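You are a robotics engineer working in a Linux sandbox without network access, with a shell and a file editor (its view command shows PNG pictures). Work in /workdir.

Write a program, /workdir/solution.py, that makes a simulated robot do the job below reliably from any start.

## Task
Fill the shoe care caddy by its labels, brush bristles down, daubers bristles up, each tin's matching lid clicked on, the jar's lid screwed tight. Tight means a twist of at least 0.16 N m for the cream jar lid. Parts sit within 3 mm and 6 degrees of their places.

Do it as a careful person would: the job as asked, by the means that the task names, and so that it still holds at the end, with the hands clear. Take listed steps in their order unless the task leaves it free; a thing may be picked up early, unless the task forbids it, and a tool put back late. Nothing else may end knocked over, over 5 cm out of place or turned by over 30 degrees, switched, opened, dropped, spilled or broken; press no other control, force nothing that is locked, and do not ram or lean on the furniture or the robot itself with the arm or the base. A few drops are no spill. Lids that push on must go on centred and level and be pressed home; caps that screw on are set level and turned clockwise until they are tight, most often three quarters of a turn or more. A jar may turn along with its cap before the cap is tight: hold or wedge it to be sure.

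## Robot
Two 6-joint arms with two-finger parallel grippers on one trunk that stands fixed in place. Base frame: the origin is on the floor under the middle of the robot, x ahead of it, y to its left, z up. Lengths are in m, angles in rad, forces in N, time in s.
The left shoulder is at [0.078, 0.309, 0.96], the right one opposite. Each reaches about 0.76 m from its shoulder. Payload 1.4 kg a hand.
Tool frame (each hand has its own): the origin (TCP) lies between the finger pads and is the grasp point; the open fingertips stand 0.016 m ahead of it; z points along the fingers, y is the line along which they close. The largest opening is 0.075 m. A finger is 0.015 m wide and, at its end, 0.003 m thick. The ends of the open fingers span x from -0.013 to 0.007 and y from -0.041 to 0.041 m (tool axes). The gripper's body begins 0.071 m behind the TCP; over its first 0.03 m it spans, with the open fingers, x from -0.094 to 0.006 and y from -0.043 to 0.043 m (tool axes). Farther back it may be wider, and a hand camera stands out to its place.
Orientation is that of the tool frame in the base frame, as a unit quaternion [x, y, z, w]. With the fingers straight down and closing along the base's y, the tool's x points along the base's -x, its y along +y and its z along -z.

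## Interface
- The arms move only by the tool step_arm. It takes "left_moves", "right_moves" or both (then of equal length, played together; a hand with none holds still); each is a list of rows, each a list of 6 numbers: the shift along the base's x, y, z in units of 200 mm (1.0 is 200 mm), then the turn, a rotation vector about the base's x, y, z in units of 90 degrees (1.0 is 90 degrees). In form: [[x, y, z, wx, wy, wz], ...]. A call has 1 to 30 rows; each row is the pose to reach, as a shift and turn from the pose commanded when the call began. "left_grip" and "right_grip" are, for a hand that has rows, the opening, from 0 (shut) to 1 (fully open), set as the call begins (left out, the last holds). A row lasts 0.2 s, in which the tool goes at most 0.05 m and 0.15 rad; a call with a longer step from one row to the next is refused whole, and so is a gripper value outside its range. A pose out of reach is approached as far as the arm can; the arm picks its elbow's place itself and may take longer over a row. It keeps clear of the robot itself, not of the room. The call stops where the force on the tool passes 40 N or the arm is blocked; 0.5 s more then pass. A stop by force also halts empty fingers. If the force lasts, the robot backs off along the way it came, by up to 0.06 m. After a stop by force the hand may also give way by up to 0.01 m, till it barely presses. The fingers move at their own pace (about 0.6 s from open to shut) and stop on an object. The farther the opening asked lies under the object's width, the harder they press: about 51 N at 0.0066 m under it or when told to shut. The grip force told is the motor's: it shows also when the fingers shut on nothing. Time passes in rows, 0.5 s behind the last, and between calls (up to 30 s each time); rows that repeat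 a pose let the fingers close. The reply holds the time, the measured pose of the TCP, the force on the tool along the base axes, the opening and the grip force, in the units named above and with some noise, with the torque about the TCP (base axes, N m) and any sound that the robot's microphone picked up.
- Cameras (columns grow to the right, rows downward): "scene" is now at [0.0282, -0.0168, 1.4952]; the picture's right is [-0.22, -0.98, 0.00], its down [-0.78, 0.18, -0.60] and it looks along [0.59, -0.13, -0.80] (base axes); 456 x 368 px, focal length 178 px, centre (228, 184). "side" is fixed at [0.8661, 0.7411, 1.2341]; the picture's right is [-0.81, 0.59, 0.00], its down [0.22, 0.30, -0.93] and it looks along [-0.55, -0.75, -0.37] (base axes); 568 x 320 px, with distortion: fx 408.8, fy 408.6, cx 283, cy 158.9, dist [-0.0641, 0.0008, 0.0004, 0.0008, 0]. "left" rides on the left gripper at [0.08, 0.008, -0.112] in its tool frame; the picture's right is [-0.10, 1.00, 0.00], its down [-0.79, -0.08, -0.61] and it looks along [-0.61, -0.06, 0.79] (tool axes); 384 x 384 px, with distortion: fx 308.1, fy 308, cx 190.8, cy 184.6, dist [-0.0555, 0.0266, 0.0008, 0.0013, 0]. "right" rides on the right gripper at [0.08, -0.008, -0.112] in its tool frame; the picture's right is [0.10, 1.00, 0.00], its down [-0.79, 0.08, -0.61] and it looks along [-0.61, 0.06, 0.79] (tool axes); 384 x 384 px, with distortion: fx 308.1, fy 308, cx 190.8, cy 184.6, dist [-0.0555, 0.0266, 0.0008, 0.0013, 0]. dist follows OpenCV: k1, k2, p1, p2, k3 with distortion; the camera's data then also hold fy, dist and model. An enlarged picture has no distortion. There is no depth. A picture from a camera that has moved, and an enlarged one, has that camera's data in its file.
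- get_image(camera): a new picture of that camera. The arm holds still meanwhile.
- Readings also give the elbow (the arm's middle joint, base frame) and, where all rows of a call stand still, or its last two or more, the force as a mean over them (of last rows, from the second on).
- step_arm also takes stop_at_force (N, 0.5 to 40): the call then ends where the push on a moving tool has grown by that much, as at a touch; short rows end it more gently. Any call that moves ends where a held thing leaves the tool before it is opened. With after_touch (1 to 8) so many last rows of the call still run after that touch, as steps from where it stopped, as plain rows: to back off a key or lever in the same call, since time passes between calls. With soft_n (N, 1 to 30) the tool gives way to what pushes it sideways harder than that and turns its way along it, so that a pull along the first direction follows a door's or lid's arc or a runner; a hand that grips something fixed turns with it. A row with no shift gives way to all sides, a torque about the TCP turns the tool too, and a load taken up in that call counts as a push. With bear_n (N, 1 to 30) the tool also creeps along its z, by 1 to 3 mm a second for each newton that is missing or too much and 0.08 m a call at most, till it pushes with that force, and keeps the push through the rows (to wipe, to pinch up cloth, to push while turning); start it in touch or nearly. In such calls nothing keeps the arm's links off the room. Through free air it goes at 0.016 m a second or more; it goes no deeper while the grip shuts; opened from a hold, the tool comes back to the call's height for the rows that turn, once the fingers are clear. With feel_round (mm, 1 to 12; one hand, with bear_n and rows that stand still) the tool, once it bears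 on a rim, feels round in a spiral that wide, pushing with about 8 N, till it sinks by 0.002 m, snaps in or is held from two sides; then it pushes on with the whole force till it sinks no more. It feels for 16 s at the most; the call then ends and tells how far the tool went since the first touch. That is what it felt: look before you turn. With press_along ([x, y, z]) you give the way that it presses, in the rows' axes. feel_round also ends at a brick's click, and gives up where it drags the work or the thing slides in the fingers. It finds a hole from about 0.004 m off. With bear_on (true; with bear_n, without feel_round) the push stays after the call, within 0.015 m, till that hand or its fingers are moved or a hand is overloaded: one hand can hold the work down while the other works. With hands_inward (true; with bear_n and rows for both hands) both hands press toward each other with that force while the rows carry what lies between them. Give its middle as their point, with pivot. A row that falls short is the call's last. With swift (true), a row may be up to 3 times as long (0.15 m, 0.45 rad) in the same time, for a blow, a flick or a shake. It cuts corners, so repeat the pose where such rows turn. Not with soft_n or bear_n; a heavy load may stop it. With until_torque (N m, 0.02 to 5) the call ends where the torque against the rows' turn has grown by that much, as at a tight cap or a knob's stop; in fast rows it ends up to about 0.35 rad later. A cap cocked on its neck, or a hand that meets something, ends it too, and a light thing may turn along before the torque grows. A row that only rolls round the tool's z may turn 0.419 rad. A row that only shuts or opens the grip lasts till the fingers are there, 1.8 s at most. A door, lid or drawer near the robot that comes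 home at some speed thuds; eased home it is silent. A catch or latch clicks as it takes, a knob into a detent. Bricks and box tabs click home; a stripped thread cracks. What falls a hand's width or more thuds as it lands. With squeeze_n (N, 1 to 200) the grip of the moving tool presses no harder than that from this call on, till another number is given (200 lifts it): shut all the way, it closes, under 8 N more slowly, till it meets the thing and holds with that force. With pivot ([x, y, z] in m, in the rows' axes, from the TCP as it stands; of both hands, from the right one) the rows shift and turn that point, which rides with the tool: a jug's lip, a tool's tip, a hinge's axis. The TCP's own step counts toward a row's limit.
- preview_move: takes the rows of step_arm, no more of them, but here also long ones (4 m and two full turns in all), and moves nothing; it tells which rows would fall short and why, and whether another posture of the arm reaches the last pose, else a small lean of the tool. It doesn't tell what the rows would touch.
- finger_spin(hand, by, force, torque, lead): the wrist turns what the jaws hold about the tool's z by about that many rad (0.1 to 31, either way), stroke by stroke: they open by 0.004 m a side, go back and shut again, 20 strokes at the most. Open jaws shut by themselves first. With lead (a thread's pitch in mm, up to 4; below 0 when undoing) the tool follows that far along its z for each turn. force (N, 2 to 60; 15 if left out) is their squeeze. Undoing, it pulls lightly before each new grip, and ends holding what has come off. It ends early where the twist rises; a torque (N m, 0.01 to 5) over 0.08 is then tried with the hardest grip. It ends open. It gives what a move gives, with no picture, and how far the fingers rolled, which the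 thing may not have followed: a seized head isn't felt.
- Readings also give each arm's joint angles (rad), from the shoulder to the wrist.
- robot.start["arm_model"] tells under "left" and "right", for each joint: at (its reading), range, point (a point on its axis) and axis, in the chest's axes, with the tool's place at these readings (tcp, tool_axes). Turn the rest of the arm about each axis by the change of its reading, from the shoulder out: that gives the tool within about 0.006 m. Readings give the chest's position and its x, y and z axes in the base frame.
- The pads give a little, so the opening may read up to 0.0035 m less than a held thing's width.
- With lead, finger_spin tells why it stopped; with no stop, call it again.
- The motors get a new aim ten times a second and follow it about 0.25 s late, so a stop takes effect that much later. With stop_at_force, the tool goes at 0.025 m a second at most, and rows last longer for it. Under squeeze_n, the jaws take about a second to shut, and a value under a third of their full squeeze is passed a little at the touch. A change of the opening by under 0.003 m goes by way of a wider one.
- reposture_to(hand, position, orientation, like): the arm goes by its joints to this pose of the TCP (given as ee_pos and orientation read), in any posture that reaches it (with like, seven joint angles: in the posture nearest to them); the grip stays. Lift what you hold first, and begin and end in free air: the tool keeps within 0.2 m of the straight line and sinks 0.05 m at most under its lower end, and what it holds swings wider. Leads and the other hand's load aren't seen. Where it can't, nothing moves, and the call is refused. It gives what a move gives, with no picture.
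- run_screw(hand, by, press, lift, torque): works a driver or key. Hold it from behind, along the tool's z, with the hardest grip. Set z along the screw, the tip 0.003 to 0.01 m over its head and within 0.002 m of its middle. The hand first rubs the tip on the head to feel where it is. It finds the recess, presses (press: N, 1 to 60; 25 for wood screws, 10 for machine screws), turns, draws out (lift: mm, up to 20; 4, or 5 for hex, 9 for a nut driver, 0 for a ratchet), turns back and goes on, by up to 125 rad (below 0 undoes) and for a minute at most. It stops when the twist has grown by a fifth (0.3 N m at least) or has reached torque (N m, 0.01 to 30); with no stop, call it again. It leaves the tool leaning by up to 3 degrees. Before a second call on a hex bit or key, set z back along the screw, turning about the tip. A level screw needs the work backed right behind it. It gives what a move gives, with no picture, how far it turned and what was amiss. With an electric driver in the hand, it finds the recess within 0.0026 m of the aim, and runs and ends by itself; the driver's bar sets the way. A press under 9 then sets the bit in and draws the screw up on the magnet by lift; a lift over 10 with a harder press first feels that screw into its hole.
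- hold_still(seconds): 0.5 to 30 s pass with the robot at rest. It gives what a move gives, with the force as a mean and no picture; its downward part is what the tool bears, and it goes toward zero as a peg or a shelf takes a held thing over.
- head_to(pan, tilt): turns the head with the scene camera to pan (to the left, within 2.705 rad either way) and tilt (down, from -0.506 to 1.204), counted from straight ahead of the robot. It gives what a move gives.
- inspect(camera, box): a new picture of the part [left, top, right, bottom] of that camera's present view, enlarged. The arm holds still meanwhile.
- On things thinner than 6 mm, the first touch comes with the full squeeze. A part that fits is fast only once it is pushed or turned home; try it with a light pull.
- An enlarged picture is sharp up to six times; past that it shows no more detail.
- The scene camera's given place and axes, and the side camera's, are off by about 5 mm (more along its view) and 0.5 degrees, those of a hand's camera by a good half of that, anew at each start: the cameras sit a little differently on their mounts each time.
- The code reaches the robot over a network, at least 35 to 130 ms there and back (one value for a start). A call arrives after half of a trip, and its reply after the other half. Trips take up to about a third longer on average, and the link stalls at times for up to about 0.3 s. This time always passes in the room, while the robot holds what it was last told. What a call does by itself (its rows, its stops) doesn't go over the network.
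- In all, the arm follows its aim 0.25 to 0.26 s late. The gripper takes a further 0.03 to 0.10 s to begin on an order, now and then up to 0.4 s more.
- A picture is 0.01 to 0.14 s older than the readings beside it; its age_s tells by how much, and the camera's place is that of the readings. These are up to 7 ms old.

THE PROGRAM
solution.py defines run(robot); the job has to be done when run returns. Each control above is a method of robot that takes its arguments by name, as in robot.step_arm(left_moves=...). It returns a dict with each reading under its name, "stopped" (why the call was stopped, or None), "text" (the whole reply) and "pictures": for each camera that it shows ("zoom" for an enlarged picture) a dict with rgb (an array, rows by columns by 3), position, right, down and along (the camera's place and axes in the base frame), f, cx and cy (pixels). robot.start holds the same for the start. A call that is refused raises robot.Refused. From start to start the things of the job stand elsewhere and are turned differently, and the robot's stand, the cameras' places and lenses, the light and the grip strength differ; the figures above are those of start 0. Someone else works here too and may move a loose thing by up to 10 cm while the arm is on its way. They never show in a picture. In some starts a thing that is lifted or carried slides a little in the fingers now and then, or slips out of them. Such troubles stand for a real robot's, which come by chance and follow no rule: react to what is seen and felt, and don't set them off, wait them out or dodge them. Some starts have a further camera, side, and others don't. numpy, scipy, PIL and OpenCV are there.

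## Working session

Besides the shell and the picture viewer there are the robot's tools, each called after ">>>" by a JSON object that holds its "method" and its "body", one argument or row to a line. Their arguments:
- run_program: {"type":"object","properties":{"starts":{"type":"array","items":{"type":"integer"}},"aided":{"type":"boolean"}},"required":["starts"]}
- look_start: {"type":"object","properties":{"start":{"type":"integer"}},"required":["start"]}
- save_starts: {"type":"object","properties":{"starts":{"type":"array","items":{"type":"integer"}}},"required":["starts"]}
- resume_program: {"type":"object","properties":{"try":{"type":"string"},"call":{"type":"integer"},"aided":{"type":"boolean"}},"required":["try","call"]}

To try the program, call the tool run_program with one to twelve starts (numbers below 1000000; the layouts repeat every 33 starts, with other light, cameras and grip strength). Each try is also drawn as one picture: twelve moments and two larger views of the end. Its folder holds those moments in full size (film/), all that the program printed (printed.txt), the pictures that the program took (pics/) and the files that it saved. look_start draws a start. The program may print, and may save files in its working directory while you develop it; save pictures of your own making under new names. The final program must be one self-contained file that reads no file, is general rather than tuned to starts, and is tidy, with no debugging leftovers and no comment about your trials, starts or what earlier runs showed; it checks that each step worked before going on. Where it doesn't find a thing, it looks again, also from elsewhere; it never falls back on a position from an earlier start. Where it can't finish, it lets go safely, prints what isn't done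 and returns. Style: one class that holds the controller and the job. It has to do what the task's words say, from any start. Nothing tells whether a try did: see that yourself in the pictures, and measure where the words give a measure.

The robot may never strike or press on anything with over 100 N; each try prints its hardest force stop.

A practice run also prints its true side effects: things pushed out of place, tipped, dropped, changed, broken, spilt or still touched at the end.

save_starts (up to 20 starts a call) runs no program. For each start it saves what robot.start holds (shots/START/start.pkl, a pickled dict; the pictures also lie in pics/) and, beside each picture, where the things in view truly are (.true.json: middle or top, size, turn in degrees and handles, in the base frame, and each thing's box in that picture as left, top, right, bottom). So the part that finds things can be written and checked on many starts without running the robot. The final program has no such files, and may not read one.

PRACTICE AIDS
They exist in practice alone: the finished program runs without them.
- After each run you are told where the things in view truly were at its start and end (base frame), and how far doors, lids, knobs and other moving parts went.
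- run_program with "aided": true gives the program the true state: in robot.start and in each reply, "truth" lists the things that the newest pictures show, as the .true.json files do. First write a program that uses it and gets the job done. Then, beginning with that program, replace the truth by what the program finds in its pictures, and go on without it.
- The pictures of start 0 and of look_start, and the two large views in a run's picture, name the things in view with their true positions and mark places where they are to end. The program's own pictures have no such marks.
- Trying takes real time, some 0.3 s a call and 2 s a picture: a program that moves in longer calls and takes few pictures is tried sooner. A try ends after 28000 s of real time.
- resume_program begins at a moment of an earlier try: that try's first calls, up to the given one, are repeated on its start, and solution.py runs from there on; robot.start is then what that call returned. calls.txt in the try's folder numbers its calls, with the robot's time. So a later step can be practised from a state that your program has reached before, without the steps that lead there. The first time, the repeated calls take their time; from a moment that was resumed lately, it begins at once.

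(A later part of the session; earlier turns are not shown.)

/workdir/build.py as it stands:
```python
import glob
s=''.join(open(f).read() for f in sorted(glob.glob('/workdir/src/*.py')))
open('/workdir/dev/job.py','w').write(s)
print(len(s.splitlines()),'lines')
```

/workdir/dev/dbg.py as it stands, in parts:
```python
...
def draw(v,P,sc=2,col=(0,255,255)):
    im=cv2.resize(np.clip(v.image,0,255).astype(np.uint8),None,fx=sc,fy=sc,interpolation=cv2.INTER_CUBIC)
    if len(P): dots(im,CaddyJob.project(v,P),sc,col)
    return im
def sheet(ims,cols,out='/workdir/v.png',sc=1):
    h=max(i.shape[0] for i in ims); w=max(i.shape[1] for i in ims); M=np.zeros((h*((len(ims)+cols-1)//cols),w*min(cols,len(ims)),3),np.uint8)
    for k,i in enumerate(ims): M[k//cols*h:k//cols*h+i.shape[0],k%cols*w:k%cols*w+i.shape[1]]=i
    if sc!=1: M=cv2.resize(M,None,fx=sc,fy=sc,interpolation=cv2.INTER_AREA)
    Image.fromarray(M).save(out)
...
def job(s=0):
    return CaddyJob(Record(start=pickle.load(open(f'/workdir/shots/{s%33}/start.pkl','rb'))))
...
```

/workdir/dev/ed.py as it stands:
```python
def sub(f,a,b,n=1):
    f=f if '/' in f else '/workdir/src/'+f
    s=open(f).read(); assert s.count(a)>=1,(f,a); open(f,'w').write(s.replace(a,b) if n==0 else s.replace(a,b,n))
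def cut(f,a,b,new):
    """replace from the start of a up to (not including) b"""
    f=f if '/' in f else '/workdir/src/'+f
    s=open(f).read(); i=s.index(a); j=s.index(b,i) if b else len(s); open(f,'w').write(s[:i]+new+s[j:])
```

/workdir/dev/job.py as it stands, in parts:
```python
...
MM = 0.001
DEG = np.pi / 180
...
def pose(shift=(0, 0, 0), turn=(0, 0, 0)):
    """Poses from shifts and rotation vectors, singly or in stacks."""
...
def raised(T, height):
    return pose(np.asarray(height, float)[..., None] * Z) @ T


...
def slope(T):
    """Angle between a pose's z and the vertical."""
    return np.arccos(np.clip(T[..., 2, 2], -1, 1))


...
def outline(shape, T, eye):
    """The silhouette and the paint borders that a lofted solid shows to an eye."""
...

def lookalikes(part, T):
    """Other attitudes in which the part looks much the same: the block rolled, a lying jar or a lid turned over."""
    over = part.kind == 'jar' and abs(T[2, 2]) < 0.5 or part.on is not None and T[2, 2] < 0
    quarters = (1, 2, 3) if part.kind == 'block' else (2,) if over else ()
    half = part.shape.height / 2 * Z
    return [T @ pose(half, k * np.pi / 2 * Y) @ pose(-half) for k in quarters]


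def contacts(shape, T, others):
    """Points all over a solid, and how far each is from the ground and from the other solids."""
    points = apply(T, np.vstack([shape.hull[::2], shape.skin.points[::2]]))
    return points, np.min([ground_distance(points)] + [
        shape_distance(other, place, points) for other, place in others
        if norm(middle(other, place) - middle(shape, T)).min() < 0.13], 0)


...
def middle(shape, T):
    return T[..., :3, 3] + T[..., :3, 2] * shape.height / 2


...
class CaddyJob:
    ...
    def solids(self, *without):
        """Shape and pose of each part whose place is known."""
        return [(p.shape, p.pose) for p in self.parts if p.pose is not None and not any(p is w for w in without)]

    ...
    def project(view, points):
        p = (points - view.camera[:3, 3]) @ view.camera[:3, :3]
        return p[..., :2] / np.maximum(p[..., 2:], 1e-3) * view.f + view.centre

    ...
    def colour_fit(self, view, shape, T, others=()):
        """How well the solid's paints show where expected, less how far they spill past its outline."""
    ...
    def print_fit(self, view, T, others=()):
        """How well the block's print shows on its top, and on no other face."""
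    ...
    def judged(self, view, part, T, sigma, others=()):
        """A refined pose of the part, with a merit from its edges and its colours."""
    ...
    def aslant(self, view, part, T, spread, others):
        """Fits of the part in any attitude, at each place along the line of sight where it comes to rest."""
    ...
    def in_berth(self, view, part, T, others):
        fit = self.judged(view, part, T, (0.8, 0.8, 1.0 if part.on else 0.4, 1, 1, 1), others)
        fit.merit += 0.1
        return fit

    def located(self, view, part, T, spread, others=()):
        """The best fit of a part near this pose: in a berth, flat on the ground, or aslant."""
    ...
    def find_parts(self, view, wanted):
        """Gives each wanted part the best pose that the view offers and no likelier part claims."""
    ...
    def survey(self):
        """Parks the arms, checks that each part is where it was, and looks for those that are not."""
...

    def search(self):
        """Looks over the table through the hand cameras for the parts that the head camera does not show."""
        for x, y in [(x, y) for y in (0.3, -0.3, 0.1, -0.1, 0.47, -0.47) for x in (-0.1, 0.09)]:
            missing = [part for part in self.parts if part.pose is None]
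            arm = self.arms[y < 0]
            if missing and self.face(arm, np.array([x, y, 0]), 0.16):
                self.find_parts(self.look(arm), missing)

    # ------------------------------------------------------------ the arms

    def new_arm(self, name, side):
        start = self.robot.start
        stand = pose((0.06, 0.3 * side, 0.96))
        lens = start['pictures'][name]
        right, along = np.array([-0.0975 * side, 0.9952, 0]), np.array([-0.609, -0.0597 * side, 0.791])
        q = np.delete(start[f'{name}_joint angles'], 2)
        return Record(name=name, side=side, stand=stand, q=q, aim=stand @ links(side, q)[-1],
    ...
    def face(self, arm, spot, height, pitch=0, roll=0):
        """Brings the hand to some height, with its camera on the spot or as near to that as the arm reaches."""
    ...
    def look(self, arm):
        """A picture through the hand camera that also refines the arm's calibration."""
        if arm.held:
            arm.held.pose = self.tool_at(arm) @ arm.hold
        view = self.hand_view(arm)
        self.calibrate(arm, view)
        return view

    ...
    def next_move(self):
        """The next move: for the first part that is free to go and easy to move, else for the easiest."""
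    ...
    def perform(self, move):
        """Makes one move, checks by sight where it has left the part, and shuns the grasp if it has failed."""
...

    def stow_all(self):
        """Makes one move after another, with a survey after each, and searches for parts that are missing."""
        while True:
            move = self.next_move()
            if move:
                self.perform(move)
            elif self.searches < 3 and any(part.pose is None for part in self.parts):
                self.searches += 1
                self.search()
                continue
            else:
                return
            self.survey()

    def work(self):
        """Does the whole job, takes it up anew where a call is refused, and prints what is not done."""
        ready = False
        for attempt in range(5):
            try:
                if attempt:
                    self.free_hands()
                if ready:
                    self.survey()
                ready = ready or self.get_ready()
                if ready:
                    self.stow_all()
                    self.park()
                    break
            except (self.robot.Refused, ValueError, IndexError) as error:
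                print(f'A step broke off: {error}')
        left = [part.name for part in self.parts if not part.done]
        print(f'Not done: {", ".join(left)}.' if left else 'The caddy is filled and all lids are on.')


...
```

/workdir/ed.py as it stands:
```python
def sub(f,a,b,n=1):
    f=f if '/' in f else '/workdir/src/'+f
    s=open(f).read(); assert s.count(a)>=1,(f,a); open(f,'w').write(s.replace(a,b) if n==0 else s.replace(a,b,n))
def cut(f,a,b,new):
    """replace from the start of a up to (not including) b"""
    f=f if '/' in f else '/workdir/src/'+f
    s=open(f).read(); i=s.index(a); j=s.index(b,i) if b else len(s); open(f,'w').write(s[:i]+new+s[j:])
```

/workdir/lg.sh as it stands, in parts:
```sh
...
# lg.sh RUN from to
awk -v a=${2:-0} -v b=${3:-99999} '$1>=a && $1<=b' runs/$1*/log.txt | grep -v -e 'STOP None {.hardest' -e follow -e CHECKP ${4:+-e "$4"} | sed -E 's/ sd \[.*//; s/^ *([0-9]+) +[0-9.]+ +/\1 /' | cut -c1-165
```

View /workdir/v.png

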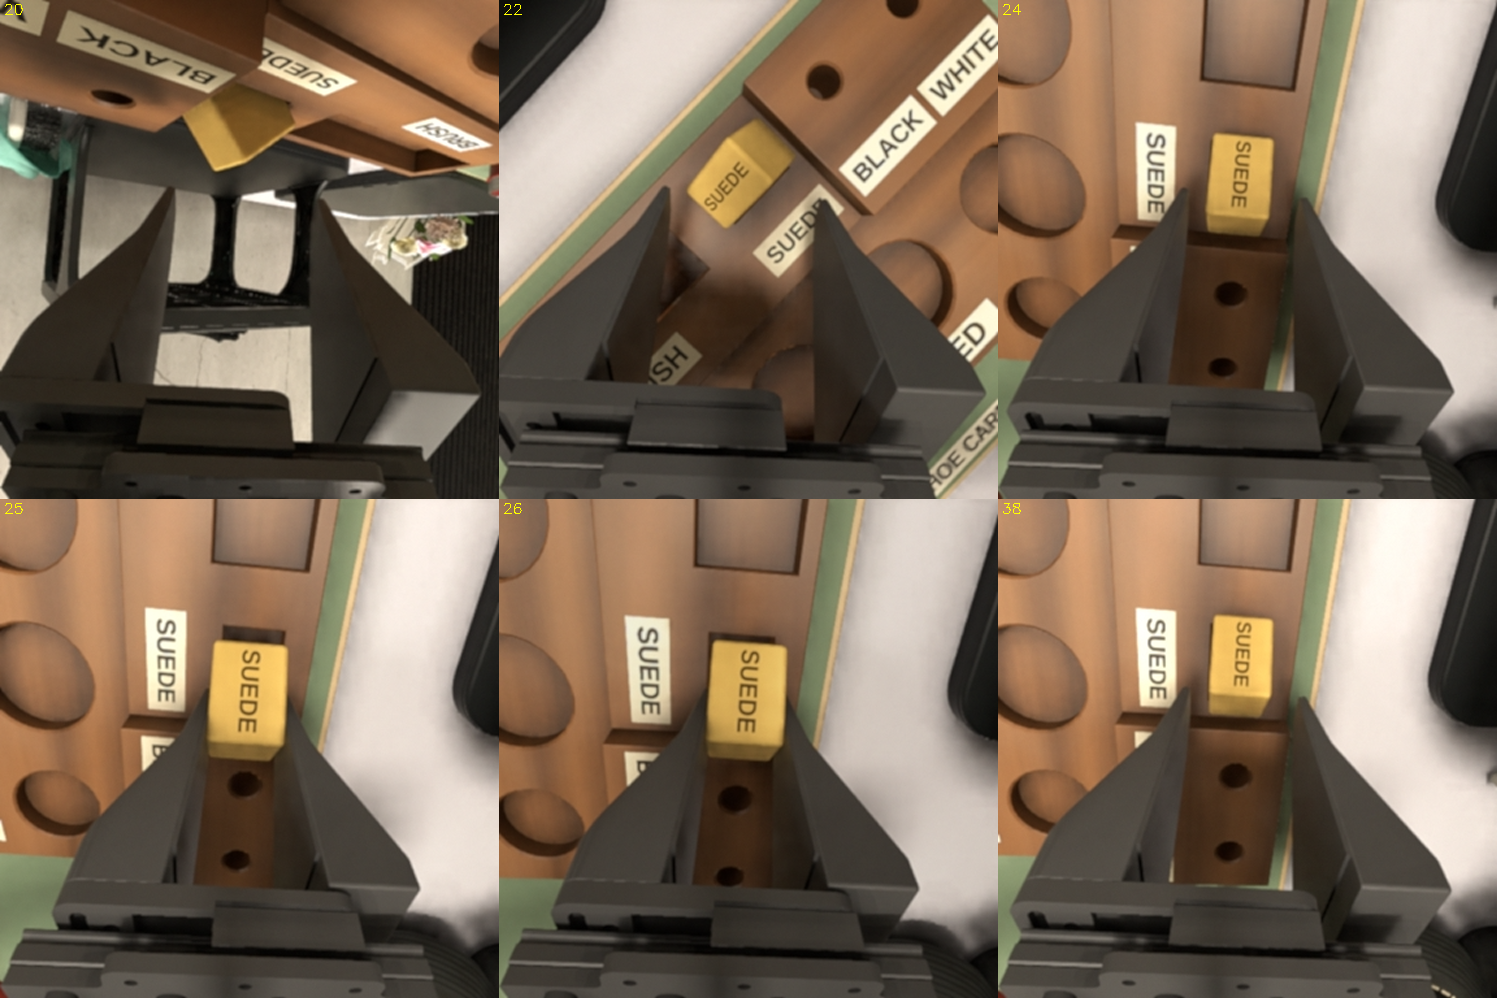

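```bash
cd /workdir; cat > dev/t51.py <<'E'
from dbg import *
def load(run,k):
    d=pickle.load(open(f'/workdir/runs/{run}/views/{k:03d}.pkl','rb')); v=d['view']; v.image=v.image.astype(np.float32)
    for p in J.parts: p.pose=d['poses'][p.name]
    return v
J=job(0); b=J.parts[0]; b.picked=True
import re
cases=[('054_start237',k) for k in (22,24,38,39,44,112)]
for run in sorted(glob.glob('/workdir/runs/051*'))[:10]:
    L=open(run+'/log.txt').read().splitlines(); i=[k for k,l in enumerate(L) if 'RESULT suede' in l and 'DONE' in l][0]
    k=int(re.search(r' v(\d+) ',[l for l in L[:i] if ' cal ' in l][-1]).group(1)); cases+=[(run.split('/')[-1],k),(run.split('/')[-1],k+1)]
for run,k in cases:
    v=load(run,k); o=J.solids(b); out=[]
    for S in [b.seat]:
        f=J.in_berth(v,b,S,o); out.append('berth %.2f s%.2f p%.2f'%(f.merit,f.support,J.print_fit(v,f.pose,o)))
        for ang in (-45,-25,25,45):
            half=b.shape.height/2*Z; T=raised(S@pose(half,ang*DEG*Y)@pose(-half),.007)
            f=max(J.aslant(v,b,T,3,o),key=lambda f:f.merit); out.append('%d: %.2f s%.2f p%.2f t%.0f'%(ang,f.merit,f.support,J.print_fit(v,f.pose,o),slope(f.pose)/DEG))
    print(run[-3:],k,'hand' if v.hand else 'head',' | '.join(out))
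E
cd dev; python t51.py
```

```text
237 22 hand berth 1.54 s0.47 p0.39 | -45: 1.12 s0.76 p-1.60 t51 | -25: 1.01 s0.70 p-1.60 t39 | 25: 1.77 s0.77 p0.40 t37 | 45: 1.77 s0.77 p0.40 t37
237 24 hand berth 1.68 s0.61 p0.40 | -45: 1.09 s0.81 p-1.60 t48 | -25: 1.05 s0.70 p-1.60 t40 | 25: 1.54 s0.61 p0.40 t29 | 45: 1.76 s0.81 p0.40 t40
237 38 hand berth 1.64 s0.58 p0.40 | -45: 1.09 s0.81 p-1.60 t48 | -25: 1.02 s0.68 p-1.54 t37 | 25: 1.75 s0.81 p0.40 t40 | 45: 1.75 s0.81 p0.40 t40
237 39 head berth 0.94 s0.44 p-0.60 | -45: 0.96 s0.77 p-1.60 t51 | -25: 0.82 s0.57 p-1.60 t28 | 25: 1.67 s0.79 p0.40 t38 | 45: 1.67 s0.79 p0.40 t38
237 44 head berth 0.97 s0.47 p-0.60 | -45: 0.98 s0.77 p-1.60 t51 | -25: 0.65 s0.51 p-1.60 t31 | 25: 1.68 s0.80 p0.40 t38 | 45: 1.68 s0.80 p0.40 t38
237 112 head berth 1.02 s0.49 p-0.60 | -45: 0.96 s0.79 p-1.60 t47 | -25: 0.73 s0.60 p-1.60 t24 | 25: 1.63 s0.80 p0.40 t44 | 45: 1.63 s0.80 p0.40 t45
204 31 hand berth 1.61 s0.82 p0.40 | -45: 0.93 s0.71 p-1.00 t52 | -25: 1.36 s0.75 p0.40 t10 | 25: 1.48 s0.82 p0.40 t1 | 45: 1.41 s0.72 p0.40 t35
204 32 head berth 1.57 s0.71 p0.40 | -45: 0.78 s0.47 p-0.68 t54 | -25: 1.19 s0.54 p0.40 t13 | 25: 1.24 s0.72 p-0.06 t14 | 45: 0.71 s0.53 p-1.13 t57
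207 20 hand berth 1.63 s0.71 p0.40 | -45: 0.92 s0.59 p-0.60 t48 | -25: 1.32 s0.54 p0.40 t24 | 25: 1.42 s0.72 p0.40 t7 | 45: 1.01 s0.61 p-0.60 t40
207 21 head berth 1.79 s0.77 p0.40 | -45: 0.79 s0.54 p-1.27 t61 | -25: 0.93 s0.51 p-0.70 t23 | 25: 1.62 s0.75 p0.40 t6 | 45: 0.80 s0.59 p-1.21 t55
211 34 hand berth 1.54 s0.70 p0.40 | -45: 0.81 s0.46 p0.00 t50 | -25: 1.13 s0.55 p0.40 t14 | 25: 0.90 s0.53 p0.00 t25 | 45: 0.97 s0.55 p0.00 t42
211 35 head berth 1.77 s0.76 p0.40 | -45: 0.68 s0.37 p-0.71 t48 | -25: 1.12 s0.52 p0.24 t26 | 25: 1.30 s0.53 p0.35 t24 | 45: 0.94 s0.53 p-0.60 t42
213 17 hand berth 1.74 s0.74 p0.40 | -45: 0.94 s0.62 p-0.60 t48 | -25: 1.31 s0.54 p0.40 t17 | 25: 1.43 s0.72 p0.40 t8 | 45: 1.03 s0.62 p-0.60 t38
213 18 head berth 1.61 s0.66 p0.40 | -45: 0.57 s0.51 p-1.60 t53 | -25: 0.81 s0.42 p-0.60 t21 | 25: 0.99 s0.66 p-0.96 t16 | 45: 0.94 s0.53 p-0.60 t37
214 22 hand berth 1.72 s0.78 p0.40 | -45: 0.89 s0.67 p-1.28 t55 | -25: 1.23 s0.52 p0.40 t21 | 25: 1.47 s0.73 p0.36 t24 | 45: 0.80 s0.53 p-0.94 t46
214 23 head berth 1.70 s0.70 p0.40 | -45: 1.00 s0.50 p-0.23 t53 | -25: 1.09 s0.53 p0.07 t33 | 25: 1.56 s0.76 p0.40 t12 | 45: 0.69 s0.54 p-1.17 t64
216 32 hand berth 1.57 s0.70 p0.40 | -45: 0.91 s0.73 p-1.00 t71 | -25: 1.48 s0.74 p0.40 t5 | 25: 1.37 s0.70 p0.40 t8 | 45: 1.33 s0.70 p0.40 t15
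216 33 head berth 1.78 s0.78 p0.40 | -45: 1.09 s0.53 p0.05 t35 | -25: 0.79 s0.50 p-0.60 t20 | 25: 1.61 s0.79 p0.40 t6 | 45: 0.74 s0.52 p-0.96 t43
217 23 hand berth 1.52 s0.69 p0.40 | -45: 1.15 s0.55 p0.39 t44 | -25: 1.40 s0.72 p0.40 t1 | 25: 1.28 s0.70 p0.40 t6 | 45: 0.96 s0.58 p-0.56 t43
217 24 head berth 1.68 s0.76 p0.40 | -45: 0.92 s0.59 p-0.80 t40 | -25: 1.15 s0.52 p0.13 t20 | 25: 0.81 s0.70 p-1.60 t9 | 45: 0.68 s0.49 p-1.16 t43
219 26 hand berth 1.94 s0.79 p0.40 | -45: 0.96 s0.59 p-0.73 t50 | -25: 1.79 s0.78 p0.40 t13 | 25: 1.38 s0.62 p0.40 t15 | 45: 1.35 s0.60 p0.40 t30
219 27 head berth 1.49 s0.66 p0.40 | -45: 0.70 s0.49 p-0.99 t53 | -25: 1.06 s0.49 p0.07 t22 | 25: 0.99 s0.62 p-0.60 t13 | 45: 0.69 s0.54 p-1.14 t52
222 17 hand berth 1.99 s0.82 p0.40 | -45: 1.07 s0.69 p-1.19 t55 | -25: 1.08 s0.52 p-0.21 t25 | 25: 1.73 s0.74 p0.40 t19 | 45: 1.53 s0.63 p0.40 t32
222 18 head berth 1.70 s0.73 p0.40 | -45: 0.62 s0.54 p-1.60 t58 | -25: 1.12 s0.56 p-0.09 t26 | 25: 0.88 s0.71 p-1.60 t8 | 45: 0.60 s0.47 p-1.09 t52
226 15 hand berth 1.56 s0.78 p0.40 | -45: 0.67 s0.70 p-1.06 t54 | -25: 1.16 s0.64 p0.40 t19 | 25: 1.35 s0.72 p0.40 t22 | 45: 0.53 s0.56 p-0.88 t47
226 16 head berth 1.73 s0.76 p0.40 | -45: 0.90 s0.54 p-0.63 t55 | -25: 1.23 s0.55 p0.40 t21 | 25: 1.06 s0.78 p-1.05 t9 | 45: 0.69 s0.54 p-1.33 t41
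```

```bash
cd /workdir; grep -E 'black tin' runs/054_start233/log.txt | grep -v FOUND | sed -E 's/^ *([0-9]+) +[0-9.]+ +/\1 /' | cut -c1-140 | awk 'NR<3||NR>8' | head -20; cat > dev/t52.py <<'E'
from dbg import *
J=job(0)
d=pickle.load(open('/workdir/runs/054_start233/views/019.pkl','rb')); v=d['view']; v.image=v.image.astype(np.float32)
for p in J.parts: p.pose=d['poses'][p.name]
p=J.parts[2]; o=J.solids(p); T=pose(np.array([-139,207,0])*MM); ims=[]
for S in (T,p.pose):
    f=J.judged(v,p,S,[1]*6,o); print(f.merit,f.support,f.count,J.colour_fit(v,p.shape,f.pose,o))
    c=J.project(v,middle(p.shape,T)[None])[0].astype(int); w=Record(**{**vars(v),'image':v.image[c[1]-45:c[1]+45,c[0]-45:c[0]+45],'centre':v.centre-(c-45)})
    E=outline(p.shape,f.pose,v.camera[:3,3]); ims.append(draw(w,E.points,4))
sheet([draw(w,[],4)]+ims,3)
E
cd dev; python t52.py
```

```text
168 PLAN black tin rr7.3@165(-137,-50,t90) 6.6s
207 PLAN black tin rr7.3@165(-137,-50,t90) 7.1s
412 PLAN black tin rH0.2@10 0.6s
412 CHECKPOINT 412 MOVE black tin rH0.2@10
417 located black tin merit 1.08 sup 0.55 n 179 [-0.3 0.2 -0.1 | 0.4 0.4 0.0] (-139.4 207.4 -0.2 t0.5)
426 hold black tin sup 0.43 n 162 change [-0.5 1.4 -1.6 | 0.9 -1.7 -0.1] (-35.7 108.8 33.9 t2.1) true [-36. 108.  47.] t4 y44.0 est-true [-0
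436 hold black tin sup 0.43 n 163 change [-0.1 0.1 -0.3 | -0.1 -0.3 0.0] (-35.1 112.0 26.2 t0.7) true [-35. 111.  39.] t3 y44.0 est-true [-0
444 located black tin merit 1.27 sup 0.52 n 149 [-0.8 -0.6 -2.2 | 0.2 1.2 0.0] (-36.6 111.6 9.7 t1.2)
444 RESULT black tin rH0.2@10 DONE calls 32 (-36.5 111.0 10.3 t0.0) true [-36. 111.  24.] t0 y46.0 est-true [-0.5  0.  -0.3]
1.3407354494974861 0.6357831809026894 186 0.7049522685947968
0.9702718073914018 0.603841288400175 97 0.6664305189912269
```

View /workdir/v.png

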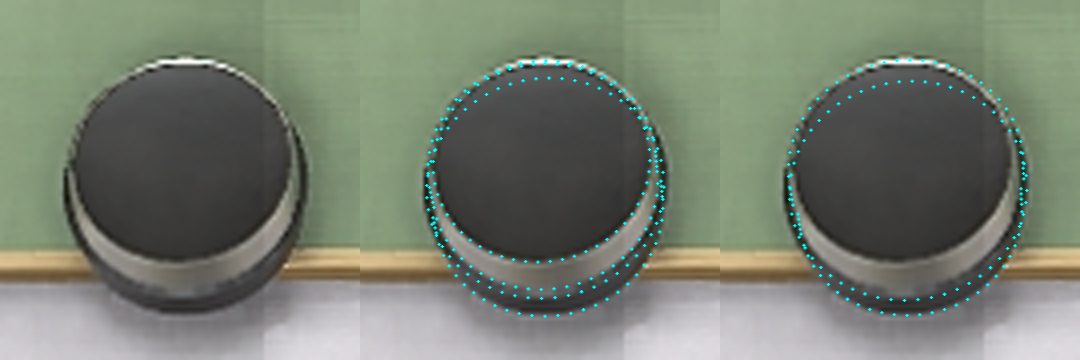

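```bash
cd /workdir; python - <<'E'
from ed import *
cut('b_tables.py','def lookalikes(','def contacts(','''def lookalikes(part, T):
    """Other attitudes in which the part looks much the same: the block rolled or wedged, anything else turned over."""
    over = T[2, 2] < (0.5 if part.kind == 'jar' else 0)
    angles = (90, 180, 270, 40, -40) if part.kind == 'block' else (180,) if over else ()
    half = part.shape.height / 2 * Z
    return [T @ pose(half, angle * DEG * Y) @ pose(-half) for angle in angles]


''')
cut('d_survey.py','    def search(',None,'''    def search(self):
        """Looks through the hand cameras at each part that is left, and all over the table for missing ones."""
        for part in self.parts:
            if part.pose is not None and not part.done:
                spot = middle(part.shape, part.pose)
                arm = self.arms[int(spot[1] < self.base[1, 3])]
                if self.face(arm, spot, 0.13, roll=self.random.uniform(-45, 45)):
                    fit = self.located(self.look(arm), part, part.pose, 4, self.solids(part))
                    part.pose = fit.pose if fit.merit > 0.9 else None
        for x, y in [(x, y) for y in (0.3, -0.3, 0.1, -0.1, 0.47, -0.47) for x in (-0.1, 0.09)]:
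            missing = [part for part in self.parts if part.pose is None]
            arm = self.arms[y < 0]
            if missing and self.face(arm, np.array([x, y, 0]), 0.16):
                self.find_parts(self.look(arm), missing)

''')
cut('g_job.py','    def stow_all(','    def work(','''    def stow_all(self):
        """Makes one move after another, with a survey after each, and searches where no move is left."""
        while not all(part.done for part in self.parts):
            move = self.next_move()
            if not move:
                if self.searches == 3:
                    return
                self.searches += 1
                self.search()
                move = self.next_move()
            if move:
                self.perform(move)
            self.survey()

''')
E
python build.py; awk 'length>120 {print FILENAME":"FNR": "length}' dev/job.py; grep -n -A4 'for x, y in \[(x, y)' dev/job.py | head -3; grep -n -B3 -e '-- the arms' dev/job.py; cd dev; time timeout 570 python t5.py 2>&1 | cut -c1-170 | tail -32
```

```text
1966 lines
1056:        for x, y in [(x, y) for y in (0.3, -0.3, 0.1, -0.1, 0.47, -0.47) for x in (-0.1, 0.09)]:
1057-            missing = [part for part in self.parts if part.pose is None]
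1058-            arm = self.arms[y < 0]
1059-            if missing and self.face(arm, np.array([x, y, 0]), 0.16):
1060-                self.find_parts(self.look(arm), missing)
1061-
1062:    # ------------------------------------------------------------ the arms
7 42.7s [0.2  0.3  0.63 0.4 ]  suede block e=[-1.  1.  2.] dt=166 m=1.26;
40 44.9s [0.17 0.3  0.6  0.34]  suede block e=[-1.  1.  7.] dt=36 m=1.32;
42 43.7s [0.19 0.33 0.58 0.69]  jar lid e=[-1. -1.  1.] dt=10 m=1.45;
real	9m30.016s
user	0m0.498s
sys	0m0.068s
```

```bash
cd /workdir && ls && diff <(cat bak/job_052.py) dev/job.py
```

```text
bak
build.py
dev
dropwrap.py
ed.py
lg.sh
pics
rs.sh
runs
shots
solution.py
src
start0
tab.py
up.py
v.png
v1.png
v2.png
wrap.py
503,505c503,505
<     """Other attitudes in which the part looks much the same: the block rolled, a lying jar or a lid turned over."""
<     over = part.kind == 'jar' and abs(T[2, 2]) < 0.5 or part.on is not None and T[2, 2] < 0
<     quarters = (1, 2, 3) if part.kind == 'block' else (2,) if over else ()
---
>     """Other attitudes in which the part looks much the same: the block rolled or wedged, anything else turned over."""
>     over = T[2, 2] < (0.5 if part.kind == 'jar' else 0)
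>     angles = (90, 180, 270, 40, -40) if part.kind == 'block' else (180,) if over else ()
507c507
<     return [T @ pose(half, k * np.pi / 2 * Y) @ pose(-half) for k in quarters]
---
>     return [T @ pose(half, angle * DEG * Y) @ pose(-half) for angle in angles]
1048c1048,1055
<         """Looks over the table through the hand cameras for the parts that the head camera does not show."""
---
>         """Looks through the hand cameras at each part that is left, and all over the table for missing ones."""
>         for part in self.parts:
>             if part.pose is not None and not part.done:
>                 spot = middle(part.shape, part.pose)
>                 arm = self.arms[int(spot[1] < self.base[1, 3])]
>                 if self.face(arm, spot, 0.13, roll=self.random.uniform(-45, 45)):
>                     fit = self.located(self.look(arm), part, part.pose, 4, self.solids(part))
>                     part.pose = fit.pose if fit.merit > 0.9 else None
1792,1793c1799,1803
<         """Turns the held cap in strokes, pressing the jar fast in its pocket; tells whether it has come tight."""
<         force, most, twists = 8.0, 1.5 * JAR_PRESS, []
---
>         """Turns the held cap in strokes, pressing the jar fast in its pocket; tells whether it has come tight.
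> 
>         Once the twist shows it tight, the cap is snugged by two more steps under a harder press.
>         """
>         force, most, twists, tight = 8.0, 1.5 * JAR_PRESS, [], 0
1797c1807
<                     return False
---
>                     break
1807,1808d1816
<                 if stroke and len(twists) > 2 and np.median(twists[-3:]) - arm.drag > TIGHT_TWIST:
<                     return True
1810c1818,1821
<                     force = np.clip(force + 0.6 * (JAR_PRESS - arm.force[2]), 20, most)
---
>                     tight += np.median(twists[-3:]) - arm.drag > TIGHT_TWIST
>                     force = np.clip(force + 0.6 * (JAR_PRESS + 3 * (tight > 0) - arm.force[2]), 20, most)
>                 if tight > 2:
>                     return True
1813c1824
<         return False
---
>         return tight > 0
1921,1922c1932,1933
<         """Makes one move after another, with a survey after each, and searches for parts that are missing."""
<         while True:
---
>         """Makes one move after another, with a survey after each, and searches where no move is left."""
>         while not all(part.done for part in self.parts):
1924,1926c1935,1937
<             if move:
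<                 self.perform(move)
<             elif self.searches < 3 and any(part.pose is None for part in self.parts):
---
>             if not move:
>                 if self.searches == 3:
>                     return
1929,1931c1940,1942
<                 continue
<             else:
<                 return
---
>                 move = self.next_move()
>             if move:
>                 self.perform(move)
```

```bash
cd /workdir && grep -n "lookalikes" -r src && grep -n "def located" -A60 dev/job.py | head -150
```

```text
src/b_tables.py:191:def lookalikes(part, T):
src/d_survey.py:194:        for other in lookalikes(part, best.pose):
969:    def located(self, view, part, T, spread, others=()):
970-        """The best fit of a part near this pose: in a berth, flat on the ground, or aslant."""
971-        fits = [self.in_berth(view, part, turned_like(part.shape, berth, T), others)
972-                for berth in self.berths_near(part, T)]
973-        on_caddy = part.picked and not fits and ground_height(apply(T, part.shape.hull)).max() > MM
974-        fits += self.at_rest(view, part, T, spread, others)
975-        for start in [T, *tippings(part.shape, T, on_caddy)]:
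976-            fits += self.aslant(view, part, start, spread, others)
977-        best = max(fits, key=lambda fit: fit.merit)
978-        for other in lookalikes(part, best.pose):
979-            for fit in self.at_rest(view, part, other, spread, others) + self.aslant(view, part, other, spread, others):
980-                fit.merit -= 0.03
981-                fits.append(fit)
982-        return max(fits, key=lambda fit: fit.merit)
983-
984-    def sightings(self, view, maps, part, others, effort):
985-        """Poses at which the view may show the part, each with its merit."""
986-        maps = {**maps, 'same': self.sameness(view, part)}
987-        found = [self.in_berth(view, part, T, others) for T in self.berths(part)]
988-        for fit in found[:len(found) - part.placed]:
989-            fit.merit -= self.unlikeliness(view, maps, part, apply(fit.pose, part.shape.skin.points), False).mean()
990-        if part.done:
991-            found[-1].merit += 0.3
992-        elif part.last is not None:
993-            found.append(self.judged(view, part, part.last, [0.7] * 6, others))
994-            found[-1].merit += 0.3
995-        places = self.likely_places(view, maps, part.shape, others)
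996-        rough = []
997-        for turns in resting_turns(part.shape) * (len(places) > 4):
998-            for T in self.guesses(view, maps, part, turns, places, effort):
999-                rough.append(self.judged(view, part, T, (4, 4, 1.5, 3, 3, 8), others))
1000-                away = unit((T[:3, 3] - view.camera[:3, 3]) * (1, 1, 0))
1001-                rough += [self.judged(view, part, pose(step * MM * away) @ T, (2, 2, 0.5, 1, 1, 3), others)
1002-                          for step in (0, -7, 7)[:(2 * effort - 1) * (len(turns) == 1)]]
1003-        tried = []
1004-        for fit in sorted(rough, key=lambda fit: -fit.merit):
1005-            centre = middle(part.shape, fit.pose)
1006-            if len(tried) < 4 * effort and sum(norm(centre - other) < 0.02 for other in tried) <= effort:
1007-                tried.append(centre)
1008-                found.append(self.located(view, part, fit.pose, 3, others))
1009-                skin = apply(found[-1].pose, part.shape.skin.points)
1010-                found[-1].merit -= self.unlikeliness(view, maps, part, skin, skin[:, 2].min() > 5 * MM).mean()
1011-        return found
1012-
1013-    def find_parts(self, view, wanted):
1014-        """Gives each wanted part the best pose that the view offers and no likelier part claims."""
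1015-        maps = self.paint_maps(view) if wanted else None
1016-        for part in wanted:
1017-            part.last, part.pose = part.pose, None
1018-        for effort, enough in ((1, 1.25), (2, 0.8)):
1019-            found = [fit for part in wanted if part.pose is None
1020-                     for fit in self.sightings(view, maps, part, self.solids(), effort)]
1021-            for fit in sorted(found, key=lambda fit: -fit.merit):
1022-                part = fit.part
1023-                skin = apply(fit.pose, part.shape.skin.points)
1024-                if part.pose is None and fit.merit > enough and all(
1025-                        np.mean(shape_distance(shape, T, skin) < -MM) < 0.04 for shape, T in self.solids(part.on)):
1026-                    part.pose = fit.pose
1027-
1028-    def survey(self):
1029-        """Parks the arms, checks that each part is where it was, and looks for those that are not."""
```

```bash
cd /workdir && cat dev/t5.py; cat wrap.py; cat rs.sh; ls runs | tail -30
```

```text
from dbg import *
import os
os.chdir('/workdir/dev')
S=[int(a) for a in sys.argv[1:]] or sorted(int(f.split('/')[-1][:-4]) for f in glob.glob('over/*.pkl'))
def one(s):
    v=pickle.load(open(f'over/{s}.pkl','rb')); v.image=v.image.astype(np.float32); J=job(s); T=things(s); t0=time.time(); found=[]; sg=J.sightings
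    def rec(*a): r=sg(*a); found.extend(r); return r
    J.sightings=rec; J.find_parts(v,J.parts); line=''; errs=[]; low=[]; false=[]
    for p in J.parts:
        t=T[NAMES[p.name]]; c=np.array(t['centre'])-caddy_xy(s)
        F=[f for f in found if f.part is p]
        bad=[f.merit for f in F if norm(middle(p.shape,f.pose)-c)>.02]
        if p.pose is None: line+=f' MISSING {p.name}({max([f.merit for f in F]+[0]):.2f})'; continue
        m=[f.merit for f in F if f.pose is p.pose]; m=m[0] if m else -1
        e=(middle(p.shape,p.pose)-c)*1000; dt=slope(p.pose)/DEG-t['tilt']; errs.append([*e,dt])
        low.append((round(m,2),s,p.name)); false.append((round(max(bad+[0]),2),round(m,2),s,p.name))
        if norm(e)>4 or abs(dt)>7: line+=f' {p.name} e={e.round()} dt={dt:.0f} m={m:.2f};'
    if line or len(S)<5: print(s,'%.1fs'%(time.time()-t0),np.median(np.abs(errs),0),line,flush=True)
    return low,false,overlay(J,v,1.3) if len(S)<5 else None
import multiprocessing as mp
with mp.Pool(2) as P: R=P.map(one,S)
f=lambda L:[' '.join(map(str,x)) for x in L]
print('lowest',f(sorted(sum([r[0] for r in R],[]))[:10])); print('false',f(sorted(sum([r[1] for r in R],[]))[::-1][:10]))
if len(S)<5: sheet([r[2] for r in R],1)
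import sys; sys.path.insert(0,'/workdir/dev')
from debug import *
def run(robot):
    Debug(robot).go()
#!/bin/bash
for n in "$@"; do for d in $(ls -d runs/${n}*); do echo "== $d"; grep -E -e 'RESULT.*(FAILED|lost)' -e 'FOUND!' -e DROPPED -e CRASH -e Error -e SCREW -e 'END real' -e 'STOP [^N]' -e 'heard' -e 'out of reach' $d/log.txt | grep -v "'snap'" | cut -c1-190; done; done
051_start219
051_start222
051_start226
051_start227
051_start228
052_start1037
052_start1040
052_start1041
052_start1043
052_start1044
052_start1045
052_start1046
052_start1048
052_start1049
052_start1050
052_start1054
052_start1055
053_start44
054_start233
054_start234
054_start235
054_start236
054_start237
054_start238
054_start239
054_start240
054_start242
054_start243
054_start247
054_start248
```

```bash
cd /workdir && cp -r src bak/src_ctx13_start && python - <<'E'
from ed import *
sub('b_tables.py','''    """Other attitudes in which the part looks much the same: the block rolled or wedged, anything else turned over."""
    over = T[2, 2] < (0.5 if part.kind == 'jar' else 0)
    angles = (90, 180, 270, 40, -40) if part.kind == 'block' else (180,) if over else ()
''','''    """Other attitudes in which the part looks much the same: the block rolled or wedged, anything else turned over."""
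    over = T[2, 2] < (0.5 if part.kind == 'jar' else 0)
    wedged = (40, -40) if part.picked else ()
    angles = (90, 180, 270, *wedged) if part.kind == 'block' else (180,) if over else ()
''',1)
E
python build.py && grep -n "def lookalikes" -A8 dev/job.py && cp wrap.py solution.py && cp dev/job.py bak/job_055.py
```

```text
1967 lines
502:def lookalikes(part, T):
503-    """Other attitudes in which the part looks much the same: the block rolled or wedged, anything else turned over."""
504-    over = T[2, 2] < (0.5 if part.kind == 'jar' else 0)
505-    wedged = (40, -40) if part.picked else ()
506-    angles = (90, 180, 270, *wedged) if part.kind == 'block' else (180,) if over else ()
507-    half = part.shape.height / 2 * Z
508-    return [T @ pose(half, angle * DEG * Y) @ pose(-half) for angle in angles]
509-
510-
```

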